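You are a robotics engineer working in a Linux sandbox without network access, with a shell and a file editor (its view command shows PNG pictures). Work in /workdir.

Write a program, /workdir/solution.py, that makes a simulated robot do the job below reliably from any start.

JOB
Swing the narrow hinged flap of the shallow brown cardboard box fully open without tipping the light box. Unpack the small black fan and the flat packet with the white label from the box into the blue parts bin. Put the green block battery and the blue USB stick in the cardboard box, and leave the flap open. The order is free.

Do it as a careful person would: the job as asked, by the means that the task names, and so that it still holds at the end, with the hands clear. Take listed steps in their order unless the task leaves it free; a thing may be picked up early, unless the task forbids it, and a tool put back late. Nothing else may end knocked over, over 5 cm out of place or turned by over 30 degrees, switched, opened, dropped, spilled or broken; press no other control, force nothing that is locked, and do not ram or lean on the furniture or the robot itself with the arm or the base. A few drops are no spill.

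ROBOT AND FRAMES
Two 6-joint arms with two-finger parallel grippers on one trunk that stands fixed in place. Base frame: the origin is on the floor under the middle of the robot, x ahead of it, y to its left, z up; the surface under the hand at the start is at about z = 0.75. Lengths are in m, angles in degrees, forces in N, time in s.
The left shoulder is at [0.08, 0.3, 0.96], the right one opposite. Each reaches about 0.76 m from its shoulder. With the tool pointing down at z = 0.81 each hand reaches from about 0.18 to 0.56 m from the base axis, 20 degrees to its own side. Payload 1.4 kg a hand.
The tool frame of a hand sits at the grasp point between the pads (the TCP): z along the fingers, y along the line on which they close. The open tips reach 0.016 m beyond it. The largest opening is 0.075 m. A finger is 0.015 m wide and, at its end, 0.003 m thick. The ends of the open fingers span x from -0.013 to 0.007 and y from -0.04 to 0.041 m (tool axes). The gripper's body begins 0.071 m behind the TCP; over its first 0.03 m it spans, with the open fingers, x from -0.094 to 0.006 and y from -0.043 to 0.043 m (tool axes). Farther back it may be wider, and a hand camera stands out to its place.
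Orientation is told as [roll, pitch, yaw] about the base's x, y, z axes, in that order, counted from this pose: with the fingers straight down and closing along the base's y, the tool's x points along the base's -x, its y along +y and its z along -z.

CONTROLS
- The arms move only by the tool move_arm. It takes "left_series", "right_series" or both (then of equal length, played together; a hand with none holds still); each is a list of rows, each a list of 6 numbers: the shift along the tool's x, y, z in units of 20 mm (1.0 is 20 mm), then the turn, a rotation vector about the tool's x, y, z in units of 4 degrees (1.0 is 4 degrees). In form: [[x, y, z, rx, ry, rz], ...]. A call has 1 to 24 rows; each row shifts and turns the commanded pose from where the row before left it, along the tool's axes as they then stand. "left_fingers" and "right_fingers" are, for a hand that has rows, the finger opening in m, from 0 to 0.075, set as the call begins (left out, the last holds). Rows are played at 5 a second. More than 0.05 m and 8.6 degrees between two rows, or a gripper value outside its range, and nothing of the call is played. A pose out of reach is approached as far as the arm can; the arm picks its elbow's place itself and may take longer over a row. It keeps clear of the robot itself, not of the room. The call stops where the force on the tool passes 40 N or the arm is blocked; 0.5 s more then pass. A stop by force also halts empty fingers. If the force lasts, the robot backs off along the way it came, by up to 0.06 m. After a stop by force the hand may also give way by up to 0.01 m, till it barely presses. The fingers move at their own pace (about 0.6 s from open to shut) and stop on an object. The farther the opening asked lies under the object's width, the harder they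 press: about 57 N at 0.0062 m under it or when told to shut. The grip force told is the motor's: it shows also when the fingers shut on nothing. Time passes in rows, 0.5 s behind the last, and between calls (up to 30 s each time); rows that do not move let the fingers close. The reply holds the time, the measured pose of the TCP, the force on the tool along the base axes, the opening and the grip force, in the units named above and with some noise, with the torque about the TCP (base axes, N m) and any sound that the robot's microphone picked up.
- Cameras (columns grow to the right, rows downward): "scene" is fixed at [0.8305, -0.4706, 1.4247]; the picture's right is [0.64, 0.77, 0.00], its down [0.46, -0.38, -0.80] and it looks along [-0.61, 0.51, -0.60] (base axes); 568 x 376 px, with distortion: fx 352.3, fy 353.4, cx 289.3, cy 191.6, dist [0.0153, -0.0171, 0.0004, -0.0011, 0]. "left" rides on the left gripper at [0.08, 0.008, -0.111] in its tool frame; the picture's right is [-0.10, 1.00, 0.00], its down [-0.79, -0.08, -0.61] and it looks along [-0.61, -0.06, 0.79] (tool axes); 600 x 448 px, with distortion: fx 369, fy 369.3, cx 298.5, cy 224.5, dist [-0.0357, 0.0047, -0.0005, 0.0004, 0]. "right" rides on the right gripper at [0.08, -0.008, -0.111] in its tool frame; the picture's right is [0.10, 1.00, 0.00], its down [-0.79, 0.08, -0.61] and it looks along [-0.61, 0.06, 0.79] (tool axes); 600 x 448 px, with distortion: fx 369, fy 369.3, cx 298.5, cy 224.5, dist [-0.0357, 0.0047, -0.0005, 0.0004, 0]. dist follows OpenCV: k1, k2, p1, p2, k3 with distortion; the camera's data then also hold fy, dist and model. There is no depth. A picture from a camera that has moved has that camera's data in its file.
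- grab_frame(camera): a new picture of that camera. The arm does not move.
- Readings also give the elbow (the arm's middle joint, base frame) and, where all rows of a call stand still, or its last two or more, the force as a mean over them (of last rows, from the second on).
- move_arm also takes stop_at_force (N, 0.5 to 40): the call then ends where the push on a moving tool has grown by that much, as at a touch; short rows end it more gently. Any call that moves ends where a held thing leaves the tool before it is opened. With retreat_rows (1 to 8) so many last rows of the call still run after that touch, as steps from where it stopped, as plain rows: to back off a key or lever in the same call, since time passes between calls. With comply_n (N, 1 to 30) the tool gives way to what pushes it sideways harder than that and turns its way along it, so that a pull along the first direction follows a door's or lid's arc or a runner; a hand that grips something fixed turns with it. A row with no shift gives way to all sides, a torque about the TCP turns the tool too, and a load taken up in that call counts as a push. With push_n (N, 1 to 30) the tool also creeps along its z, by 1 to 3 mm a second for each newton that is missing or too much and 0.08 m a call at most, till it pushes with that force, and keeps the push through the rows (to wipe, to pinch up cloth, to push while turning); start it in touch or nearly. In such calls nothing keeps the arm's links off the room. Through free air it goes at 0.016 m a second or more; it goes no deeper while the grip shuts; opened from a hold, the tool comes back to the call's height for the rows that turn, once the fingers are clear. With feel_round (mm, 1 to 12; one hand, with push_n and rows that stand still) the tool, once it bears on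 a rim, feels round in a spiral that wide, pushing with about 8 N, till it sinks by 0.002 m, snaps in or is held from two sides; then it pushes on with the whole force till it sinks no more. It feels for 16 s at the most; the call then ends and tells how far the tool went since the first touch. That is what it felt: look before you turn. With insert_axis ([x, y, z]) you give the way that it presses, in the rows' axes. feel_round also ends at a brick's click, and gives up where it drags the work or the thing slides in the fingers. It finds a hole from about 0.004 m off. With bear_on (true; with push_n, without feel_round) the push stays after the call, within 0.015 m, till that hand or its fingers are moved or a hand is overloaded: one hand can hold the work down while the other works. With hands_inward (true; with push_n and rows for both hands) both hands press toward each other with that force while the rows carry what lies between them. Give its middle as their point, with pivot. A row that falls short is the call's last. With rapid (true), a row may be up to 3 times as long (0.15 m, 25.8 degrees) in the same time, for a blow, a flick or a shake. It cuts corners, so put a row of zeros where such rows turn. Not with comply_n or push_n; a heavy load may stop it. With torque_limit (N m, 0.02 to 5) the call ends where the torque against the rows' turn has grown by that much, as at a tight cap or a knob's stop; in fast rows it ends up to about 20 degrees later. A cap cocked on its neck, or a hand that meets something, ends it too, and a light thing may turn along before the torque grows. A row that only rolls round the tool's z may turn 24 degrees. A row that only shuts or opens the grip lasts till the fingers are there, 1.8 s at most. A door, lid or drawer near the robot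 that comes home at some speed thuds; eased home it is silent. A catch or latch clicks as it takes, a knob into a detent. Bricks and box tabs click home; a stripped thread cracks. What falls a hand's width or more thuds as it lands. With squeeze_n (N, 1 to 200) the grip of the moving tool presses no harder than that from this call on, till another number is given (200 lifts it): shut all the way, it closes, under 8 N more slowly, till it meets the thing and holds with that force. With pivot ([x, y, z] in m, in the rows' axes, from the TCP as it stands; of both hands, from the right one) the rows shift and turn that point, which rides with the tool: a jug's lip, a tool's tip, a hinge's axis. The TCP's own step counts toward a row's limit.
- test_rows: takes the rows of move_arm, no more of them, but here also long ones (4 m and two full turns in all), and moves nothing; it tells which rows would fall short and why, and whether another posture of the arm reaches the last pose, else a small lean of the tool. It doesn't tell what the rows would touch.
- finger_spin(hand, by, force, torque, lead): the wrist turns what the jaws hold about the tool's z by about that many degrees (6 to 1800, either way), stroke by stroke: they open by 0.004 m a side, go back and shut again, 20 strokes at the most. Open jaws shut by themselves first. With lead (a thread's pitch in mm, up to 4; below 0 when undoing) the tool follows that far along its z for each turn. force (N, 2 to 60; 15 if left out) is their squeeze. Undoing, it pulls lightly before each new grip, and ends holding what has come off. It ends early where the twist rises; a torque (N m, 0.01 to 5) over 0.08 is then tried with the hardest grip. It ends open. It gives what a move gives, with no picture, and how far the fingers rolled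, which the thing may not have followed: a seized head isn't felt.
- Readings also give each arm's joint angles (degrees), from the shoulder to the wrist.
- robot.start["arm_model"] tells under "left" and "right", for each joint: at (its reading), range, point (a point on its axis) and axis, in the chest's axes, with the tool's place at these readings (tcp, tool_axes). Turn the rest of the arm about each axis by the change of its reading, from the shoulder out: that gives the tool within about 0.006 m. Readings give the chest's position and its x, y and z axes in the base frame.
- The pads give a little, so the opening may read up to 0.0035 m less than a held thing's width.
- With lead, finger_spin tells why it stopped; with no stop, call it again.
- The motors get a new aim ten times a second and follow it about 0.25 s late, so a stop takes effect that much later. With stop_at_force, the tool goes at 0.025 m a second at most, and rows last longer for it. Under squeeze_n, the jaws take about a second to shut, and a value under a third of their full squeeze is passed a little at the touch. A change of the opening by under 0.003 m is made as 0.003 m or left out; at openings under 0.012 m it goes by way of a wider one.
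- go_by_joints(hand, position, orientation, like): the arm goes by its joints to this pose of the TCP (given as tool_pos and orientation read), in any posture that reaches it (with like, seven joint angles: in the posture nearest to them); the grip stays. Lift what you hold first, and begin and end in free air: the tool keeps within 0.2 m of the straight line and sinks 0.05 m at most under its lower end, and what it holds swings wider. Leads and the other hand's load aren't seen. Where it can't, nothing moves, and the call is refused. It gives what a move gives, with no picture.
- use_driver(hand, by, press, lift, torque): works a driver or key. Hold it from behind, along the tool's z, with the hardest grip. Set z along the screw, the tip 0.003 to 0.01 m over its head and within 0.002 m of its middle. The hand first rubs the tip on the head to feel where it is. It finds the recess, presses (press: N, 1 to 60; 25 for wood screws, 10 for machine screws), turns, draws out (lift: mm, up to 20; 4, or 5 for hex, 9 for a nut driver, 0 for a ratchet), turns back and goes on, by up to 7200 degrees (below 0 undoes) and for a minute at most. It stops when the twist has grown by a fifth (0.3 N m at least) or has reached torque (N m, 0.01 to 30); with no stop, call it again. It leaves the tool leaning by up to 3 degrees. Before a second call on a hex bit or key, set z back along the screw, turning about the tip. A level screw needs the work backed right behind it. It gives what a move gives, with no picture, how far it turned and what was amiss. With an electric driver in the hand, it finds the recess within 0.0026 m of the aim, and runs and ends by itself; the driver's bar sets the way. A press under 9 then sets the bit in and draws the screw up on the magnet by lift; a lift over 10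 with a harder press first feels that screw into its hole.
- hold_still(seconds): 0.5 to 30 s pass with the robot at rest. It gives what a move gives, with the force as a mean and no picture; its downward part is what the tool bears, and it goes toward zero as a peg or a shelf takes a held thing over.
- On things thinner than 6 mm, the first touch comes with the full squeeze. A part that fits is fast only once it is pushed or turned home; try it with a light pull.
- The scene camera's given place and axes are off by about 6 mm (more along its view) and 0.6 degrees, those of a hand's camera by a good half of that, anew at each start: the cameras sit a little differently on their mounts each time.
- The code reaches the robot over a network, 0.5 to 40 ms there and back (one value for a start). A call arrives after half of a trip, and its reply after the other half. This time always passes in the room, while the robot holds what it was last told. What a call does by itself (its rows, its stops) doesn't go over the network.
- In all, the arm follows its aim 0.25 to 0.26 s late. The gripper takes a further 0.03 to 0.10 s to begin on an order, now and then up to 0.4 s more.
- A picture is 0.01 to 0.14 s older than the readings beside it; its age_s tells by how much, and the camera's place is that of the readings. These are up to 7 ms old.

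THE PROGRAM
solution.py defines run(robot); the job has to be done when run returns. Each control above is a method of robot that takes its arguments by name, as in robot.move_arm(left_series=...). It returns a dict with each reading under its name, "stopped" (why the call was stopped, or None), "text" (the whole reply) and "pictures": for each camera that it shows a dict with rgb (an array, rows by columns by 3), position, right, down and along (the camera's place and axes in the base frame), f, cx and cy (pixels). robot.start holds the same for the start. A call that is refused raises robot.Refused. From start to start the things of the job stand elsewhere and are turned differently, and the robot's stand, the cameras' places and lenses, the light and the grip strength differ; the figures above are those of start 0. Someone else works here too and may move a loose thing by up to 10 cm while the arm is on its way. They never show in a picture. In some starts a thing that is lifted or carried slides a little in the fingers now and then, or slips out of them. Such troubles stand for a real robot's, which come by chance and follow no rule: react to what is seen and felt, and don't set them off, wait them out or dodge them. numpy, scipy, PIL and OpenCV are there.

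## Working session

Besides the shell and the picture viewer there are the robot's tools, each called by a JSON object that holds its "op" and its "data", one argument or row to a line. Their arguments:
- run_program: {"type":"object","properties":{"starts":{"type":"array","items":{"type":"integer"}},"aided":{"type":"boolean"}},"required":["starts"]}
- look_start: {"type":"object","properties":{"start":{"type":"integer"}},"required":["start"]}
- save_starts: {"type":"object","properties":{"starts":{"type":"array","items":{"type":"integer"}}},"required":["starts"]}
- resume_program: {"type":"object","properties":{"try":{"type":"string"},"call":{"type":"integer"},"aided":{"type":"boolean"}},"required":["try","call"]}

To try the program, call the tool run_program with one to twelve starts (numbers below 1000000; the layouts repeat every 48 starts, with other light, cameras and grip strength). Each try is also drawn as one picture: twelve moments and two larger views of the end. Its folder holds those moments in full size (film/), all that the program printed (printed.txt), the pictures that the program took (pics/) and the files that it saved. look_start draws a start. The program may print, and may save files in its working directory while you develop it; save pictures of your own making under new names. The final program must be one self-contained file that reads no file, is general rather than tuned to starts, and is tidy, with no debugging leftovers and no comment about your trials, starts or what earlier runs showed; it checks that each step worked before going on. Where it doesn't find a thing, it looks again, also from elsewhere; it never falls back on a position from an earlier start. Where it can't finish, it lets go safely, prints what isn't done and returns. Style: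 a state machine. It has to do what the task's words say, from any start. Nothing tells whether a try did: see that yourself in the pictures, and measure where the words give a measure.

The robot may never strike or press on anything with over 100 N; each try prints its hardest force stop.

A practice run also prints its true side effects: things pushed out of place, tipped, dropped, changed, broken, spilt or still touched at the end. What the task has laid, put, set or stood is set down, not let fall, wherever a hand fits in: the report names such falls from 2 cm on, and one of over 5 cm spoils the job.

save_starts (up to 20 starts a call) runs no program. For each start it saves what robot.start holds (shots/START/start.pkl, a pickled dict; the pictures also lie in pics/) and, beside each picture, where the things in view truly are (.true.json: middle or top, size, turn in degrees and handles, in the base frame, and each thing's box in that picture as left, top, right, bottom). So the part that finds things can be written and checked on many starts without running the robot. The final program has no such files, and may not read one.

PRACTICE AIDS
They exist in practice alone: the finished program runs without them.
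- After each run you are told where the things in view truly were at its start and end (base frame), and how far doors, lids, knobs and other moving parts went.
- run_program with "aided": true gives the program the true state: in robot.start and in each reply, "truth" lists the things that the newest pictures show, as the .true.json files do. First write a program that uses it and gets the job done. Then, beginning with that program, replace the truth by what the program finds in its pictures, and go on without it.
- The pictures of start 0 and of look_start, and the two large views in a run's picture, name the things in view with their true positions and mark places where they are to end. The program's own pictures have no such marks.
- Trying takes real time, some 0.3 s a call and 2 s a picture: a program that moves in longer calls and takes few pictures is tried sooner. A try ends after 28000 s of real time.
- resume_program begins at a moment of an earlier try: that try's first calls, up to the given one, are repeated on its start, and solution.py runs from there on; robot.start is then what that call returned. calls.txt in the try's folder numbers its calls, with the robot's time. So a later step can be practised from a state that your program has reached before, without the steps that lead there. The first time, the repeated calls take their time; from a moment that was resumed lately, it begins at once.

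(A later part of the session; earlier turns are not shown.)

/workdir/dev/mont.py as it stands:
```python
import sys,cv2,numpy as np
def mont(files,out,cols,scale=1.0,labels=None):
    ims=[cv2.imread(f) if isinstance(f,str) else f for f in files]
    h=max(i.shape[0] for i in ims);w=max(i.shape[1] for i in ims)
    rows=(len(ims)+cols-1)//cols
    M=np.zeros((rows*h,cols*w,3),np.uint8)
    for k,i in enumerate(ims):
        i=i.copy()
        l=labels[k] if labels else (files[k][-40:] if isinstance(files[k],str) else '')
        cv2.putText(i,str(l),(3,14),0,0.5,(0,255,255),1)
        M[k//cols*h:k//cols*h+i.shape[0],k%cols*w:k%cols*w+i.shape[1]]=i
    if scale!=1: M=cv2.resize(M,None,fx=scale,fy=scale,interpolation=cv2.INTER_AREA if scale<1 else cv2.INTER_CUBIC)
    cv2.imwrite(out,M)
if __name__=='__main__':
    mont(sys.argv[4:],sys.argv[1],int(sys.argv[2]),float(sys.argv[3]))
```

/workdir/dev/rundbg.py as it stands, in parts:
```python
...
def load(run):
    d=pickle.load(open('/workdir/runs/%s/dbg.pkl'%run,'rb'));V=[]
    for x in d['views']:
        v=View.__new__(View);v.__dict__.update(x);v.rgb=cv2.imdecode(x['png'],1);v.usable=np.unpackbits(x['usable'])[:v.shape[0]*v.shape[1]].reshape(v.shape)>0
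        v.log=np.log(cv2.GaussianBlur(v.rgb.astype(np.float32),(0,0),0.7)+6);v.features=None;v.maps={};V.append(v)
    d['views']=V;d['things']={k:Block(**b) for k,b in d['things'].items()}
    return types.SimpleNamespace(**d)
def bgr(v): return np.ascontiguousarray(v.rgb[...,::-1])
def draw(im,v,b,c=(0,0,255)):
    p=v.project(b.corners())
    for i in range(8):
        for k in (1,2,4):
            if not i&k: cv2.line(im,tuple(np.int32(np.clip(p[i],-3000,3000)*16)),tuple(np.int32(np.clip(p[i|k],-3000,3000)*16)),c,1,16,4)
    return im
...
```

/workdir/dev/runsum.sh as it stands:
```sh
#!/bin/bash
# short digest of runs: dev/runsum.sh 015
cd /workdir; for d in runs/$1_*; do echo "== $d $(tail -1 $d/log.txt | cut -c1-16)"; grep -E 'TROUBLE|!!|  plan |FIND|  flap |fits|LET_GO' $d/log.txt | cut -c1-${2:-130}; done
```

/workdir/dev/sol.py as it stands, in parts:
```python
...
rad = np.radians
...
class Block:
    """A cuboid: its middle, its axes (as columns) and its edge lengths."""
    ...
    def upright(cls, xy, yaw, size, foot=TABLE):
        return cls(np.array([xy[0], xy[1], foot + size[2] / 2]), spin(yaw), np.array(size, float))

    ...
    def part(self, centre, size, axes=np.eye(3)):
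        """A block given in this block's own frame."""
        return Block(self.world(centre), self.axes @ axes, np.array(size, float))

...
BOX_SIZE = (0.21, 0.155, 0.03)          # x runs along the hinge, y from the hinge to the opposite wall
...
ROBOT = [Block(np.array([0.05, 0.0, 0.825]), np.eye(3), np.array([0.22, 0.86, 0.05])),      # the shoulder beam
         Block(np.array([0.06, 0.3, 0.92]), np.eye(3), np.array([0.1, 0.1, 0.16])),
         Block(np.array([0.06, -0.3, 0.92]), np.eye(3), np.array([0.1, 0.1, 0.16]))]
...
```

{"op": "run_program", "data": {
  "starts": [3,6,4,13],
  "aided": true
}}

```text
start 3: the program ran to its end; ended at 649 s after 197 calls; force stops 0; side effects: mailer was pushed out of place; usb lead was pushed out of place; picture: runs/016_start3/film.png
truly, at the start (base frame, m): mailer flap middle [0.21, -0.469, 0.784], turned to 190.0 degrees (shut 190.0, open 0.0); spare case fan middle [0.204, -0.441, 0.766], turned -133.0 degrees; blue parts bin middle [0.528, -0.005, 0.812], turned -22.0 degrees; screw packet middle [0.255, -0.403, 0.76], turned -45.0 degrees; block battery middle [0.296, -0.154, 0.774], turned 63.0 degrees; open mailer box top [0.24, -0.417, 0.754], turned -135.0 degrees; usb stick middle [0.384, -0.285, 0.754], turned 23.0 degrees; cable tie middle [0.283, -0.684, 0.752], turned -67.0 degrees; monitor power cord middle [0.283, -0.805, 0.764]; grey network lead middle [0.322, -0.686, 0.755]; grey network lead middle [0.3, -0.634, 0.757]; grey network lead middle [0.306, -0.6, 0.756]; grey network lead middle [0.298, -0.576, 0.755]; computer power cord middle [0.407, -0.687, 0.772]; video lead middle [0.028, -0.782, 0.794]; usb plug middle [0.15, -0.549, 0.754], turned 160.0 degrees
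truly, at the end (base frame, m): mailer flap middle [0.114, -0.524, 0.802], turned to 143.1 degrees (shut 190.0, open 0.0); spare case fan middle [0.114, -0.489, 0.77], turned -139.0 degrees; blue parts bin middle [0.528, -0.005, 0.812], turned -22.0 degrees; screw packet middle [0.167, -0.456, 0.762], turned -50.0 degrees; block battery middle [0.212, -0.51, 0.78], turned -46.0 degrees; open mailer box top [0.154, -0.468, 0.756], turned -139.0 degrees; usb stick middle [0.304, -0.185, 0.754], turned 179.0 degrees; usb lead middle [0.208, -0.561, 0.778]; open mailer box middle [0.154, -0.468, 0.768], turned -137.0 degrees; grey network lead middle [0.298, -0.575, 0.755]; far usb plug middle [0.383, -0.523, 0.754], turned 13.0 degrees; grey network lead middle [0.306, -0.6, 0.756]; grey network lead middle [0.3, -0.634, 0.757]; open desktop computer middle [0.006, -0.569, 0.919], turned 154.0 degrees; memory module middle [0.439, -0.325, 0.752], turned -43.0 degrees; grey network lead middle [0.322, -0.686, 0.755]
truly, parts that move: mailer flap turns from 190 (shut) to 0 (open) degrees: 190 at the start, 143.1 to 190 on the way, 143.1 at the end; dock erase button slides from 0 (shut) to 2 (open) mm: -0 at the start, -0 to -0 on the way, -0 at the end; dock test button slides from 0 (shut) to 2 (open) mm: -0 at the start, -0 to -0 on the way, -0 at the end; dock clone button slides from 0 (shut) to 2 (open) mm: -0 at the start, -0 to -0 on the way, -0 at the end
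flap: it stands at 13 degrees
fan: no hand can take it where it lies
packet: no hand can take it where it lies
stick: no hand can take it where it lies
fan: no hand can take it where it lies
packet: no hand can take it where it lies
stick: no hand can take it where it lies
fan: no hand can take it where it lies
packet: no hand can take it where it lies
stick: no hand can take it where it lies
fan: no hand can take it where it lies
packet: no hand can take it where it lies
stick: no hand can take it where it lies
fan: no hand can take it where it lies
packet: no hand can take it where it lies
stick: no hand can take it where it lies
not done: fan, packet, stick

start 6: the program ran to its end; ended at 393 s after 164 calls; force stops 0; side effects: none; picture: runs/016_start6/film.png
truly, at the start (base frame, m): mailer flap middle [0.246, -0.504, 0.784], turned to 190.0 degrees (shut 190.0, open 0.0); spare case fan middle [0.24, -0.476, 0.766], turned -133.0 degrees; blue parts bin middle [0.498, -0.041, 0.812], turned -41.0 degrees; screw packet middle [0.29, -0.438, 0.76], turned -45.0 degrees; block battery middle [0.346, -0.301, 0.774], turned -34.0 degrees; open mailer box top [0.276, -0.453, 0.754], turned -135.0 degrees; usb stick middle [0.375, -0.237, 0.754], turned -51.0 degrees; open desktop computer middle [0.041, -0.605, 0.919], turned 154.0 degrees; usb plug middle [0.185, -0.585, 0.754], turned 160.0 degrees; open mailer box middle [0.276, -0.453, 0.765], turned -133.0 degrees; memory module middle [-0.01, -0.602, 1.001], turned 154.0 degrees; keyboard and mouse receiver middle [0.191, -0.702, 1.039], turned 154.0 degrees; usb lead middle [0.348, -0.543, 0.768]; grey network lead middle [0.333, -0.611, 0.755]; grey network lead middle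 [0.342, -0.635, 0.756]; grey network lead middle [0.336, -0.669, 0.757]
truly, at the end (base frame, m): mailer flap middle [0.218, -0.534, 0.77], turned to 0.2 degrees (shut 190.0, open 0.0); spare case fan middle [0.454, -0.088, 0.766], turned -130.0 degrees; blue parts bin middle [0.497, -0.042, 0.812], turned -41.0 degrees; screw packet middle [0.491, 0.0, 0.76], turned -131.0 degrees; block battery middle [0.306, -0.481, 0.778], turned -133.0 degrees; open mailer box top [0.276, -0.453, 0.754], turned -135.0 degrees; usb stick middle [0.241, -0.414, 0.758], turned 77.0 degrees; open mailer box middle [0.276, -0.453, 0.765], turned -133.0 degrees; usb lead middle [0.31, -0.574, 0.762]; usb plug middle [0.143, -0.584, 0.758], turned 137.0 degrees; open desktop computer middle [0.041, -0.605, 0.919], turned 154.0 degrees; grey network lead middle [0.333, -0.611, 0.755]; keyboard and mouse receiver middle [0.191, -0.702, 1.039], turned 154.0 degrees; grey network lead middle [0.342, -0.635, 0.756]; memory module middle [-0.01, -0.602, 1.001], turned 154.0 degrees; far usb plug middle [0.478, -0.5, 0.754], turned 28.0 degrees
truly, parts that move: mailer flap turns from 190 (shut) to 0 (open) degrees: 190 at the start, -0 to 190 on the way, 0.2 at the end; dock erase button slides from 0 (shut) to 2 (open) mm: -0 at the start, -0 to -0 on the way, -0 at the end; dock test button slides from 0 (shut) to 2 (open) mm: -0 at the start, -0 to -0 on the way, -0 at the end; dock clone button slides from 0 (shut) to 2 (open) mm: -0 at the start, -0 to -0 on the way, -0 at the end
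done

start 4: the program ran to its end; ended at 528 s after 212 calls; force stops 0; side effects: none; picture: runs/016_start4/film.png
truly, at the start (base frame, m): mailer flap middle [0.48, -0.183, 0.784], turned to 190.0 degrees (shut 190.0, open 0.0); spare case fan middle [0.456, -0.167, 0.766], turned -88.0 degrees; blue parts bin middle [0.379, 0.265, 0.812], turned -164.0 degrees; screw packet middle [0.465, -0.105, 0.76], turned 0.0 degrees; block battery middle [0.307, 0.089, 0.774], turned -86.0 degrees; open mailer box top [0.465, -0.125, 0.754], turned -90.0 degrees; usb stick middle [0.424, 0.061, 0.754], turned 98.0 degrees; open desktop computer middle [0.407, -0.398, 0.919], turned -161.0 degrees; cross screwdriver middle [0.535, 0.295, 0.765], turned -86.0 degrees; usb plug middle [0.494, -0.283, 0.754], turned -155.0 degrees; open mailer box middle [0.465, -0.125, 0.765], turned -88.0 degrees; hard drive middle [0.592, 0.455, 0.76], turned -89.0 degrees; dock test button middle [0.659, 0.32, 0.777], slid to -0.0 (shut 0.0, open 0.002); dock erase button middle [0.659, 0.275, 0.777], slid to -0.0 (shut 0.0, open 0.002); dock clone button middle [0.659, 0.365, 0.777], slid to -0.0 (shut 0.0, open 0.002); memory module middle [0.54, 0.081, 0.752], turned 2.0 degrees
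truly, at the end (base frame, m): mailer flap middle [0.485, -0.224, 0.771], turned to 1.9 degrees (shut 190.0, open 0.0); spare case fan middle [0.359, 0.327, 0.766], turned -164.0 degrees; blue parts bin middle [0.379, 0.265, 0.812], turned -164.0 degrees; screw packet middle [0.391, 0.22, 0.76], turned -74.0 degrees; block battery middle [0.421, -0.11, 0.778], turned -179.0 degrees; open mailer box top [0.469, -0.126, 0.754], turned -91.0 degrees; usb stick middle [0.497, -0.135, 0.758], turned 119.0 degrees; open desktop computer middle [0.407, -0.398, 0.919], turned -161.0 degrees; disc tray middle [0.254, -0.411, 0.844], slid to 0.0 (shut 0.0, open 0.09); usb plug middle [0.464, -0.311, 0.757], turned -179.0 degrees; open mailer box middle [0.469, -0.126, 0.765], turned -89.0 degrees; keyboard and mouse receiver middle [0.581, -0.361, 1.039], turned -161.0 degrees; usb lead middle [0.577, -0.188, 0.762]; cross screwdriver middle [0.535, 0.295, 0.765], turned -86.0 degrees; hard drive middle [0.592, 0.455, 0.76], turned -89.0 degrees; grey network lead middle [0.618, -0.196, 0.755]
truly, parts that move: mailer flap turns from 190 (shut) to 0 (open) degrees: 190 at the start, -0 to 190 on the way, 1.9 at the end; dock test button slides from 0 (shut) to 2 (open) mm: -0 at the start, -0 to -0 on the way, -0 at the end; dock erase button slides from 0 (shut) to 2 (open) mm: -0 at the start, -0 to -0 on the way, -0 at the end; dock clone button slides from 0 (shut) to 2 (open) mm: -0 at the start, -0 to -0 on the way, -0 at the end; disc tray slides from 0 (shut) to 90 (open) mm: 0 at the start, 0 to 0 on the way, 0 at the end
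done

start 13: the program ran to its end; ended at 654 s after 200 calls; force stops 0; side effects: mailer was pushed out of place; usb lead was pushed out of place; picture: runs/016_start13/film.png
truly, at the start (base frame, m): mailer flap middle [0.21, -0.469, 0.784], turned to 190.0 degrees (shut 190.0, open 0.0); spare case fan middle [0.204, -0.441, 0.766], turned -133.0 degrees; blue parts bin middle [0.478, -0.003, 0.812], turned -130.0 degrees; screw packet middle [0.255, -0.403, 0.76], turned -45.0 degrees; block battery middle [0.264, -0.247, 0.774], turned 77.0 degrees; open mailer box top [0.24, -0.417, 0.754], turned -135.0 degrees; usb stick middle [0.327, -0.243, 0.754], turned 49.0 degrees; cable tie middle [0.283, -0.684, 0.752], turned -67.0 degrees; monitor power cord middle [0.283, -0.805, 0.764]; grey network lead middle [0.322, -0.686, 0.755]; grey network lead middle [0.3, -0.634, 0.757]; grey network lead middle [0.306, -0.6, 0.756]; grey network lead middle [0.298, -0.576, 0.755]; video lead middle [0.028, -0.782, 0.794]; computer power cord middle [0.407, -0.687, 0.772]; usb plug middle [0.15, -0.549, 0.754], turned 160.0 degrees
truly, at the end (base frame, m): mailer flap middle [0.113, -0.522, 0.801], turned to 145.6 degrees (shut 190.0, open 0.0); spare case fan middle [0.115, -0.487, 0.77], turned -140.0 degrees; blue parts bin middle [0.478, -0.003, 0.812], turned -130.0 degrees; screw packet middle [0.166, -0.454, 0.762], turned -50.0 degrees; block battery middle [0.192, -0.504, 0.781], turned -18.0 degrees; open mailer box top [0.153, -0.467, 0.756], turned -139.0 degrees; usb stick middle [0.299, -0.183, 0.754], turned 179.0 degrees; usb lead middle [0.208, -0.561, 0.778]; open mailer box middle [0.154, -0.467, 0.768],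 turned -137.0 degrees; grey network lead middle [0.298, -0.576, 0.755]; far usb plug middle [0.384, -0.527, 0.754], turned 11.0 degrees; grey network lead middle [0.306, -0.6, 0.756]; grey network lead middle [0.3, -0.634, 0.757]; open desktop computer middle [0.006, -0.569, 0.919], turned 154.0 degrees; memory module middle [0.439, -0.325, 0.752], turned -43.0 degrees; grey network lead middle [0.322, -0.686, 0.755]
truly, parts that move: mailer flap turns from 190 (shut) to 0 (open) degrees: 190 at the start, 145.5 to 190 on the way, 145.6 at the end; dock erase button slides from 0 (shut) to 2 (open) mm: -0 at the start, -0 to -0 on the way, -0 at the end; dock test button slides from 0 (shut) to 2 (open) mm: -0 at the start, -0 to -0 on the way, -0 at the end; dock clone button slides from 0 (shut) to 2 (open) mm: -0 at the start, -0 to -0 on the way, -0 at the end
flap: it stands at 13 degrees
fan: no hand can take it where it lies
packet: no hand can take it where it lies
stick: no hand can take it where it lies
fan: no hand can take it where it lies
packet: no hand can take it where it lies
stick: no hand can take it where it lies
fan: no hand can take it where it lies
packet: no hand can take it where it lies
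stick: no hand can take it where it lies
fan: no hand can take it where it lies
packet: no hand can take it where it lies
stick: no hand can take it where it lies
fan: no hand can take it where it lies
packet: no hand can take it where it lies
stick: no hand can take it where it lies
not done: fan, packet, stick
```

```bash
cd /workdir && sed -n '/cal left/,/CARRY/p' runs/016_start3/log.txt | cut -c1-150 | head -70; head -12 runs/016_start3/log.txt | cut -c1-150
```

```text
  92/147 #40   cal left [0.8 0.1 -0.1 4.7 0.9 0.3] [1.7 1.8 -3.2] mount [0.5 -2.5 -0.0]
  92/147 #40   cal right [0.4 0.6 -0.1 0.2 2.7 1.2] [-0.9 -2.0 3.7] mount [1.3 2.9 2.1]
  92/147 #40   box [237 -410 765] -42.2 cpu 22.3
  92/147 #40 OPEN_FLAP flap
 115/161 #41     play r 9 [233 -454 932] miss [1.1 -0.4 0.2] w75.0 F [-4 1 -1] 
 115/163 #42     view 17 right
 115/164 #42   see box [17] 0.53 [235 -408 765] yaw -42 [210 155 30] err [-5 9 0] moved [-2 2]
 115/164 #42   see packet [17] 0.93 [251 -396 760] yaw 136 [55 45 12] err [-4 7 0] moved [-1 0]
 120/170 #43     play r 2 [234 -455 932] miss [0.1 -1.0 -0.0] w0.0 F [-3 2 -0] {'right_fingers': 0.0, 'squeeze_n': 30}
 124/173 #44     play r 13 [283 -422 874] miss [-1.9 0.1 -1.5] w0.0 F [-2 -1 1] 
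 124/174 #45     view 18 right
 124/175 #46     view 19 scene
 124/176 #46   see box [18, 19] 0.45 [237 -413 765] yaw -42 [210 155 30] err [-3 4 0] moved [2 -5]
 127/179 #47     play r 10 [264 -447 797] miss [1.3 -0.8 1.5] w0.0 F [1 1 1] 
 129/180 #48     play r 9 [261 -449 777] miss [0.3 0.2 -0.3] w0.0 F [1 0 2] 
 132/182 #49     play r 8 [248 -463 777] miss [0.6 0.7 0.1] w0.0 F [3 1 -2] 
 135/188 #50     play r 15 [226 -489 824] miss [4.2 2.6 -2.4] w0.0 F [2 1 -2] 
 139/193 #51    !! None {'heard': 'thud'}
 139/193 #51     play r 15 [197 -520 801] miss [0.7 -1.4 19.2] w0.0 F [-1 10 25] 
 141/197 #52     play r 11 [197 -522 801] miss [0.8 -3.2 19.2] w0.0 F [-1 9 27] 
 144/200 #53     play r 10 [218 -497 892] miss [0.6 -0.3 -0.3] w0.0 F [-0 -0 -2] 
 145/201 #54     play r 2 [218 -497 894] miss [1.0 0.0 1.5] w74.7 F [-1 0 -1] {'right_fingers': 0.075}
 145/201 #54 CHECK_FLAP flap
 148/204 #55     play r 14 [230 -424 930] miss [1.5 0.5 -2.2] w74.7 F [-2 0 -1] 
 148/205 #56     view 20 right
 148/206 #56   see box [20] 0.36 [223 -453 765] yaw -64 [210 155 30] err [-4 7 0] moved [-12 -45]
 148/207 #56   stay box [20] 0.02 [238 -410 765] yaw -46 [210 155 30] err [11 50 0] moved [3 -2]
 155/212 #57     play r 24 [243 -453 914] miss [-0.6 0.7 0.5] w74.7 F [-2 2 -0] 
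 155/213 #58     view 21 right
 155/213 #58   fits dir  80 7771         #                         
 155/213 #58   fits dir  50 89851   33  11         1   1 111 1  2  
 155/213 #58 TROUBLE it stands at 13 degrees
 155/213 #58 RECOVER flap
 159/216 #60     play r 6 [243 -454 931] miss [0.3 -1.1 0.9] w74.7 F [1 1 -2] 
 159/216 #60 OPEN_FLAP flap
 164/220 #61     play r 22 [214 -467 923] miss [-0.2 0.1 -0.6] w74.7 F [0 -0 1] 
 164/221 #62     view 22 right
 164/221 #62   see box [22] 0.40 [224 -451 765] yaw -65 [210 155 30] err [-3 9 0] moved [1 2]
 164/222 #62   see packet [22] 0.63 [243 -443 760] yaw 114 [55 45 12] err [-2 7 0] moved [-9 -47]
 164/222 #62   stay packet [22] -0.02 [242 -398 760] yaw 98 [55 45 12] err [-3 52 0] moved [-10 -2]
 171/229 #63     play r 2 [214 -467 922] miss [0.5 0.3 -0.8] w0.0 F [-1 0 -0] {'right_fingers': 0.0, 'squeeze_n': 30}
 174/232 #64     play r 13 [265 -485 877] miss [1.2 -0.9 0.2] w0.0 F [-4 -0 1] 
 174/233 #65     view 23 right
 174/234 #66     view 24 scene
 174/235 #66   see box [23, 24] 0.47 [223 -455 765] yaw -64 [210 155 30] err [-4 5 0] moved [-1 -4]
 178/237 #67     play r 10 [233 -499 797] miss [-0.8 -0.7 1.0] w0.0 F [-0 1 1] 
 180/239 #68     play r 8 [230 -499 779] miss [-0.1 0.4 0.5] w0.0 F [0 0 2] 
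 182/241 #69     play r 8 [213 -507 779] miss [0.1 0.2 0.6] w0.0 F [4 -0 -2] 
 187/253 #70     play r 24 [148 -538 782] miss [-0.9 -0.6 1.4] w0.0 F [0 -1 3] 
 190/259 #71     play r 10 [178 -525 892] miss [1.2 0.2 0.9] w0.0 F [0 -1 -3] 
 191/260 #72     play r 2 [178 -525 893] miss [1.3 -0.4 1.8] w74.7 F [0 -0 -2] {'right_fingers': 0.075}
 191/260 #72 CHECK_FLAP flap
 194/263 #73     play r 11 [212 -478 952] miss [0.7 0.1 -0.3] w74.7 F [-4 2 -2] 
 194/264 #74     view 25 right
 194/265 #74   see box [25] 0.47 [153 -461 765] yaw -47 [210 155 30] err [-0 7 -3] moved [-71 -10]
 194/265 #74   stay box [25] 0.09 [225 -453 765] yaw -69 [210 155 30] err [72 15 -3] moved [1 -2]
 199/271 #75     play r 19 [181 -445 947] miss [0.5 0.2 1.9] w74.7 F [2 -2 1] 
 199/273 #76     view 26 right
 199/273 #76   fits dir  75 1221112 18761 1  11 11    11     1  11 
 199/273 #76   fits dir  52 11 12211442522 221211 1111  11121122124
 199/275 #76   see fan [25, 26] 0.41 [107 -490 766] yaw 23 [60 60 25] err [-7 -1 -3] moved [-77 -26]
 199/276 #76   stay fan [25, 26] 0.08 [184 -456 766] yaw 121 [60 60 25] err [70 33 -3] moved [-0 8]
 199/277 #76   see packet [25, 26] 0.75 [164 -451 760] yaw 128 [55 45 12] err [-2 5 -3] moved [-79 -9]
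 199/277 #76   stay packet [25, 26] 0.08 [241 -443 760] yaw 163 [55 45 12] err [75 13 -3] moved [-2 -1]
 199/277 #76   flap 193
 199/277 #76 APPROACH fan
 199/277 #76 FIND fan fan
 206/282 #77     play r 16 [264 -445 957] miss [0.1 -0.8 -2.9] w74.7 F [-3 1 -1] 
 206/283 #78     view 27 scene
 206/287 #78   see fan [27] 0.56 [236 -71 780] yaw 52 [60 25 60] err [122 418 11] 
   0/0 #0 SURVEY survey
   2/3 #1     play l 9 [399 301 950] miss [-0.2 -0.1 -0.2] w75.0 F [-1 0 -2] 
   2/4 #2     view 0 scene
   2/5 #2   see packet [0] 0.68 [257 -420 756] yaw 131 [55 45 12] err [2 -17 -4] 
   2/10 #2   see bin [0] 0.90 [534 -13 812] yaw 68 [235 148 125] err [6 -8 0] 
   9/16 #3     play l 9 [277 425 960] miss [0.5 0.3 0.1] w75.0 F [4 1 0] 
  15/23 #4     play r 15 [472 -618 919] miss [-0.2 -0.3 -2.6] w75.0 F [2 -3 0] 
  18/27 #5     play r 15 [265 -445 960] miss [0.6 -0.7 0.4] w75.0 F [3 -2 1] 
  18/28 #6     view 1 scene
  18/29 #6   see bin [1] 0.90 [534 -13 812] yaw 68 [235 148 125] err [6 -8 0] moved [0 0]
  18/30 #6   see battery [1] 0.80 [299 -165 772] yaw 65 [26 18 45] err [3 -11 -2] 
  18/31 #6   see stick [1] 0.54 [382 -299 754] yaw 23 [44 18 9] err [-2 -14 0] 
```

View /workdir/runs/016_start3/film.png

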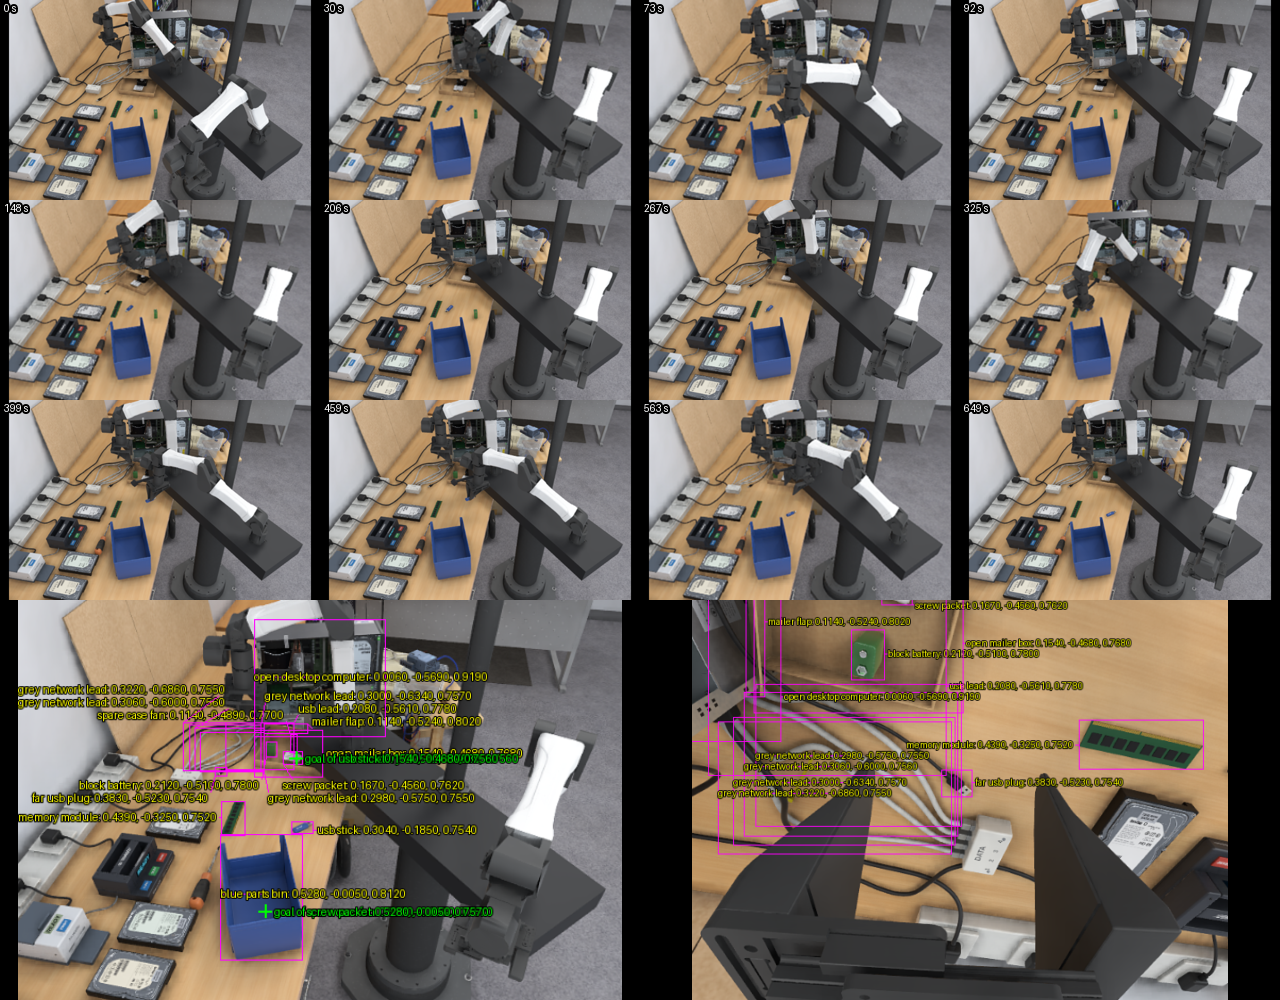

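```bash
cd /workdir && export OMP_NUM_THREADS=1 && cat > /tmp/t.py <<'E'
import sys;sys.path.insert(0,'/workdir/dev')
from rundbg import *
d=load('016_start3');V=d.views
box=Block.upright([0.236,-0.409],rad(-42),BOX_SIZE)
ims=[]
for k in (2,4,6,8,17,18):
    im=bgr(V[k]);draw(im,V[k],ROBOT[0].part([0.06,-0.36,0],[0.1,0.14,0.05]),(0,255,0));ims.append(im)
mont(ims,'/workdir/v/a.png',3,0.9,[2,4,6,8,17,18])
E
python /tmp/t.py
```

```text
(no output)
```

View /workdir/v/a.png

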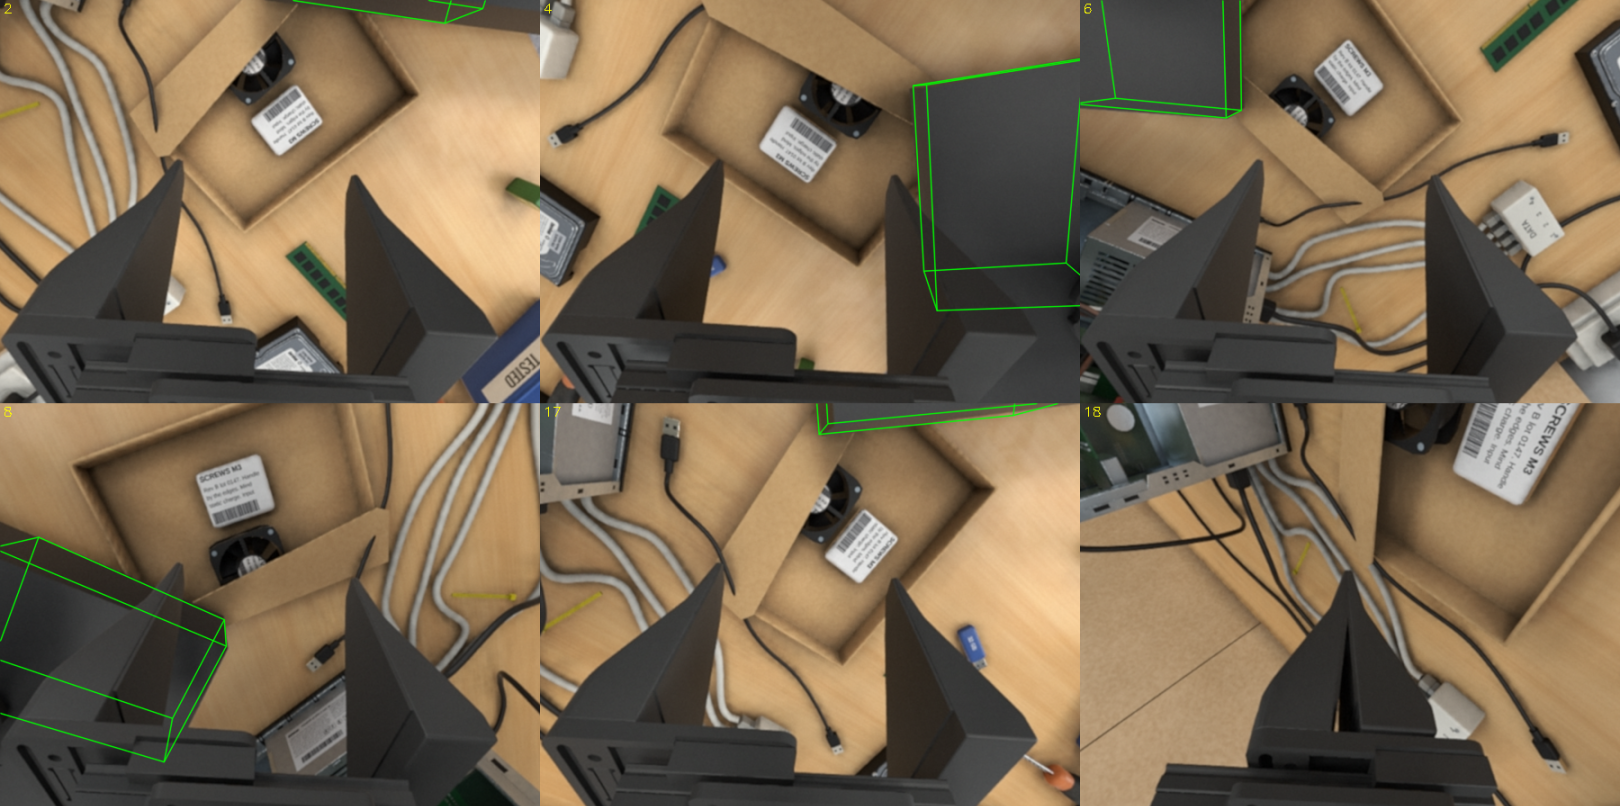

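```bash
cd /workdir && export OMP_NUM_THREADS=1 && sed -n '214,243p' runs/015_start4/log.txt | grep -E 'packet|play' | cut -c1-140; echo; grep -hE 'moved \[-?[0-9]{2,3} |moved \[-?[0-9]+ -?[0-9]{2,3}\]' runs/016_start[46]/log.txt | awk '$6>=0.5 || $7>=0.5' | cut -c1-130 | head -20; dev/runsum.sh 016 | grep -A40 -E 'start(4|6)' | grep -v 'no hand' | head -40
```

```text
 328/456 #128 PLACE packet
 334/459 #129     play r 10 [320 -0 815] miss [0.1 1.4 4.7] w54.4 F [-0 1 1] 
 336/461 #130     play r 6 [322 -1 810] miss [2.4 1.0 0.1] w54.4 F [-2 -1 1] 
 338/463 #131     play r 7 [318 -3 781] miss [-1.9 -1.5 -0.5] w54.4 F [0 -1 2] 
 339/464 #132     play r 6 [320 -3 770] miss [0.1 -1.2 0.6] w54.4 F [-1 -0 2] 
 340/465 #133     play r 2 [320 -3 770] miss [0.3 0.1 -0.9] w66.2 F [0 1 2] {'right_fingers': 0.066}
 343/468 #134     play r 12 [320 -1 876] miss [-0.4 0.2 -4.2] w66.2 F [4 5 -2] 
 344/468 #135     play r 2 [320 -2 876] miss [0.2 -0.1 0.2] w74.9 F [1 1 -1] {'right_fingers': 0.075}
 344/470 #136   see packet [48] 0.97 [318 -4 756] yaw 0 [55 45 12] err [9 -3 0] moved [-2 -4]
 344/470 #136 APPROACH packet
 344/470 #136 PLAN packet
 351/477 #137     play r 16 [306 -256 961] miss [0.3 0.2 1.3] w74.9 F [4 2 0] 
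 352/479 #138     play l 2 [299 408 963] miss [-0.0 -0.2 0.1] w70.9 F [1 0 -1] {'left_fingers': 0.071}
 359/488 #139     play l 16 [332 5 879] miss [-1.8 1.5 -0.3] w70.9 F [-1 2 0] 
 359/497 #141   see packet [50] 0.97 [318 -5 756] yaw 0 [55 45 12] err [9 -4 0] moved [0 -2]
 366/501 #142     play l 8 [323 -4 812] miss [1.3 -1.1 1.2] w70.9 F [1 1 1] {'left_fingers': np.float64(0.071)}
 366/502 #143   see packet [51] 0.68 [332 -98 756] yaw 8 [55 45 12] err [10 -4 0] moved [13 -93]
 370/507 #144     play l 8 [321 -4 863] miss [-2.2 0.5 -6.6] w70.9 F [0 1 -3] 
 370/507 #144 PLAN packet

  87/140 #40   see battery [2, 3, 4] 0.79 [318 85 772] yaw 94 [26 18 45] err [11 -4 -2] moved [12 0]
  87/140 #40   stay battery [2, 3, 4] 0.71 [316 85 772] yaw 94 [26 18 45] err [9 -4 -2] moved [10 0]
 170/224 #62   see packet [22] 0.13 [550 -66 760] yaw 1 [55 45 12] err [85 40 0] moved [74 45]
 170/225 #62   see battery [22] 0.03 [420 134 772] yaw 83 [26 18 45] err [113 45 -2] moved [104 49]
 170/226 #62   see stick [22] 0.20 [549 32 754] yaw 94 [44 18 9] err [125 -29 0] moved [113 -19]
 194/260 #71   see battery [25] 0.17 [393 58 772] yaw 54 [26 18 45] err [86 -31 -2] moved [77 -27]
 225/299 #84   see battery [28] 0.24 [327 -26 772] yaw 60 [26 18 45] err [20 -115 -2] moved [11 -111]
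 281/371 #107   see box [36] 0.22 [531 -127 765] yaw -12 [210 155 30] err [66 -1 0] moved [58 4]
 281/373 #107   see stick [36] 0.20 [549 32 754] yaw 94 [44 18 9] err [125 -29 0] moved [113 -19]
 306/410 #117   see battery [39] 0.19 [361 140 776] yaw 22 [26 18 45] err [54 51 2] moved [45 55]
 306/411 #117   stay battery [39] 0.06 [326 84 772] yaw -179 [26 18 45] err [19 -5 -2] moved [10 -1]
 339/453 #129   see battery [42] 0.24 [397 4 772] yaw 89 [26 18 45] err [90 -85 -2] moved [81 -81]
 366/498 #138   see fan [45] 0.07 [295 271 762] yaw 119 [60 60 25] err [-64 -56 -4] moved [-76 -53]
 402/545 #153   see packet [50] 0.22 [379 323 760] yaw 106 [55 45 12] err [-12 103 0] moved [-22 104]
 424/584 #162   see stick [53] 0.20 [549 33 754] yaw 90 [44 18 9] err [125 -28 0] moved [113 -18]
 424/585 #162   see packet [53] 0.15 [454 248 760] yaw 107 [55 45 12] err [63 28 0] moved [52 29]
 424/586 #162   see fan [53] 0.13 [384 322 766] yaw 180 [60 60 25] err [25 -5 0] moved [13 -1]
 430/599 #166   see stick [56] 0.34 [479 -52 754] yaw -179 [44 18 9] err [55 -113 0] moved [43 -103]
 430/600 #166   see packet [56] 0.18 [471 179 760] yaw 102 [55 45 12] err [80 -41 0] moved [69 -40]
 430/600 #166   stay packet [56] 0.03 [400 229 760] yaw 122 [55 45 12] err [9 9 0] moved [-1 10]
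== runs/016_start4  528/738 #212   
 158/208 #58   fits dir  89   1 1 121  119994121 1 5787222222222169
 158/208 #58   fits dir  53 1 243438975  34111   2211 12111  11 343
 158/209 #58   flap 198
 158/212 #58   plan right -> None cost 1.0 lean 0 roll -67 open 75 cpu 2.6
 209/281 #79   plan left -> bin cost 1.0 lean 0 roll 64 open 75 cpu 1.3
 265/358 #103   plan right -> None cost 2.4 lean 0 roll 111 open 75 cpu 4.7
 323/433 #125   plan left -> bin cost 3.8 lean 11 roll -41 open 71 cpu 2.6
 384/529 #148   plan right -> box cost 3.8 lean 20 roll -116 open 52 cpu 3.1
 454/643 #180   plan right -> box cost 3.5 lean 10 roll -53 open 44 cpu 1.1
== runs/016_start6  393/540 #164   
 145/196 #55   fits dir  88  1    11 1 129##7       998722212221899
 145/196 #55   fits dir  50  11355282 3 44  1 121       122    1444
 145/198 #55   flap 198
 145/199 #55   plan right -> bin cost 1.0 lean 0 roll -79 open 75 cpu 1.3
 196/274 #78   plan right -> bin cost 3.6 lean 0 roll -64 open 75 cpu 1.9
 246/338 #101 FIND packet packet
 260/353 #106   plan right -> box cost 1.0 lean 0 roll 33 open 44 cpu 1.0
 320/441 #135   plan right -> box cost 2.7 lean 0 roll -106 open 44 cpu 1.0
```

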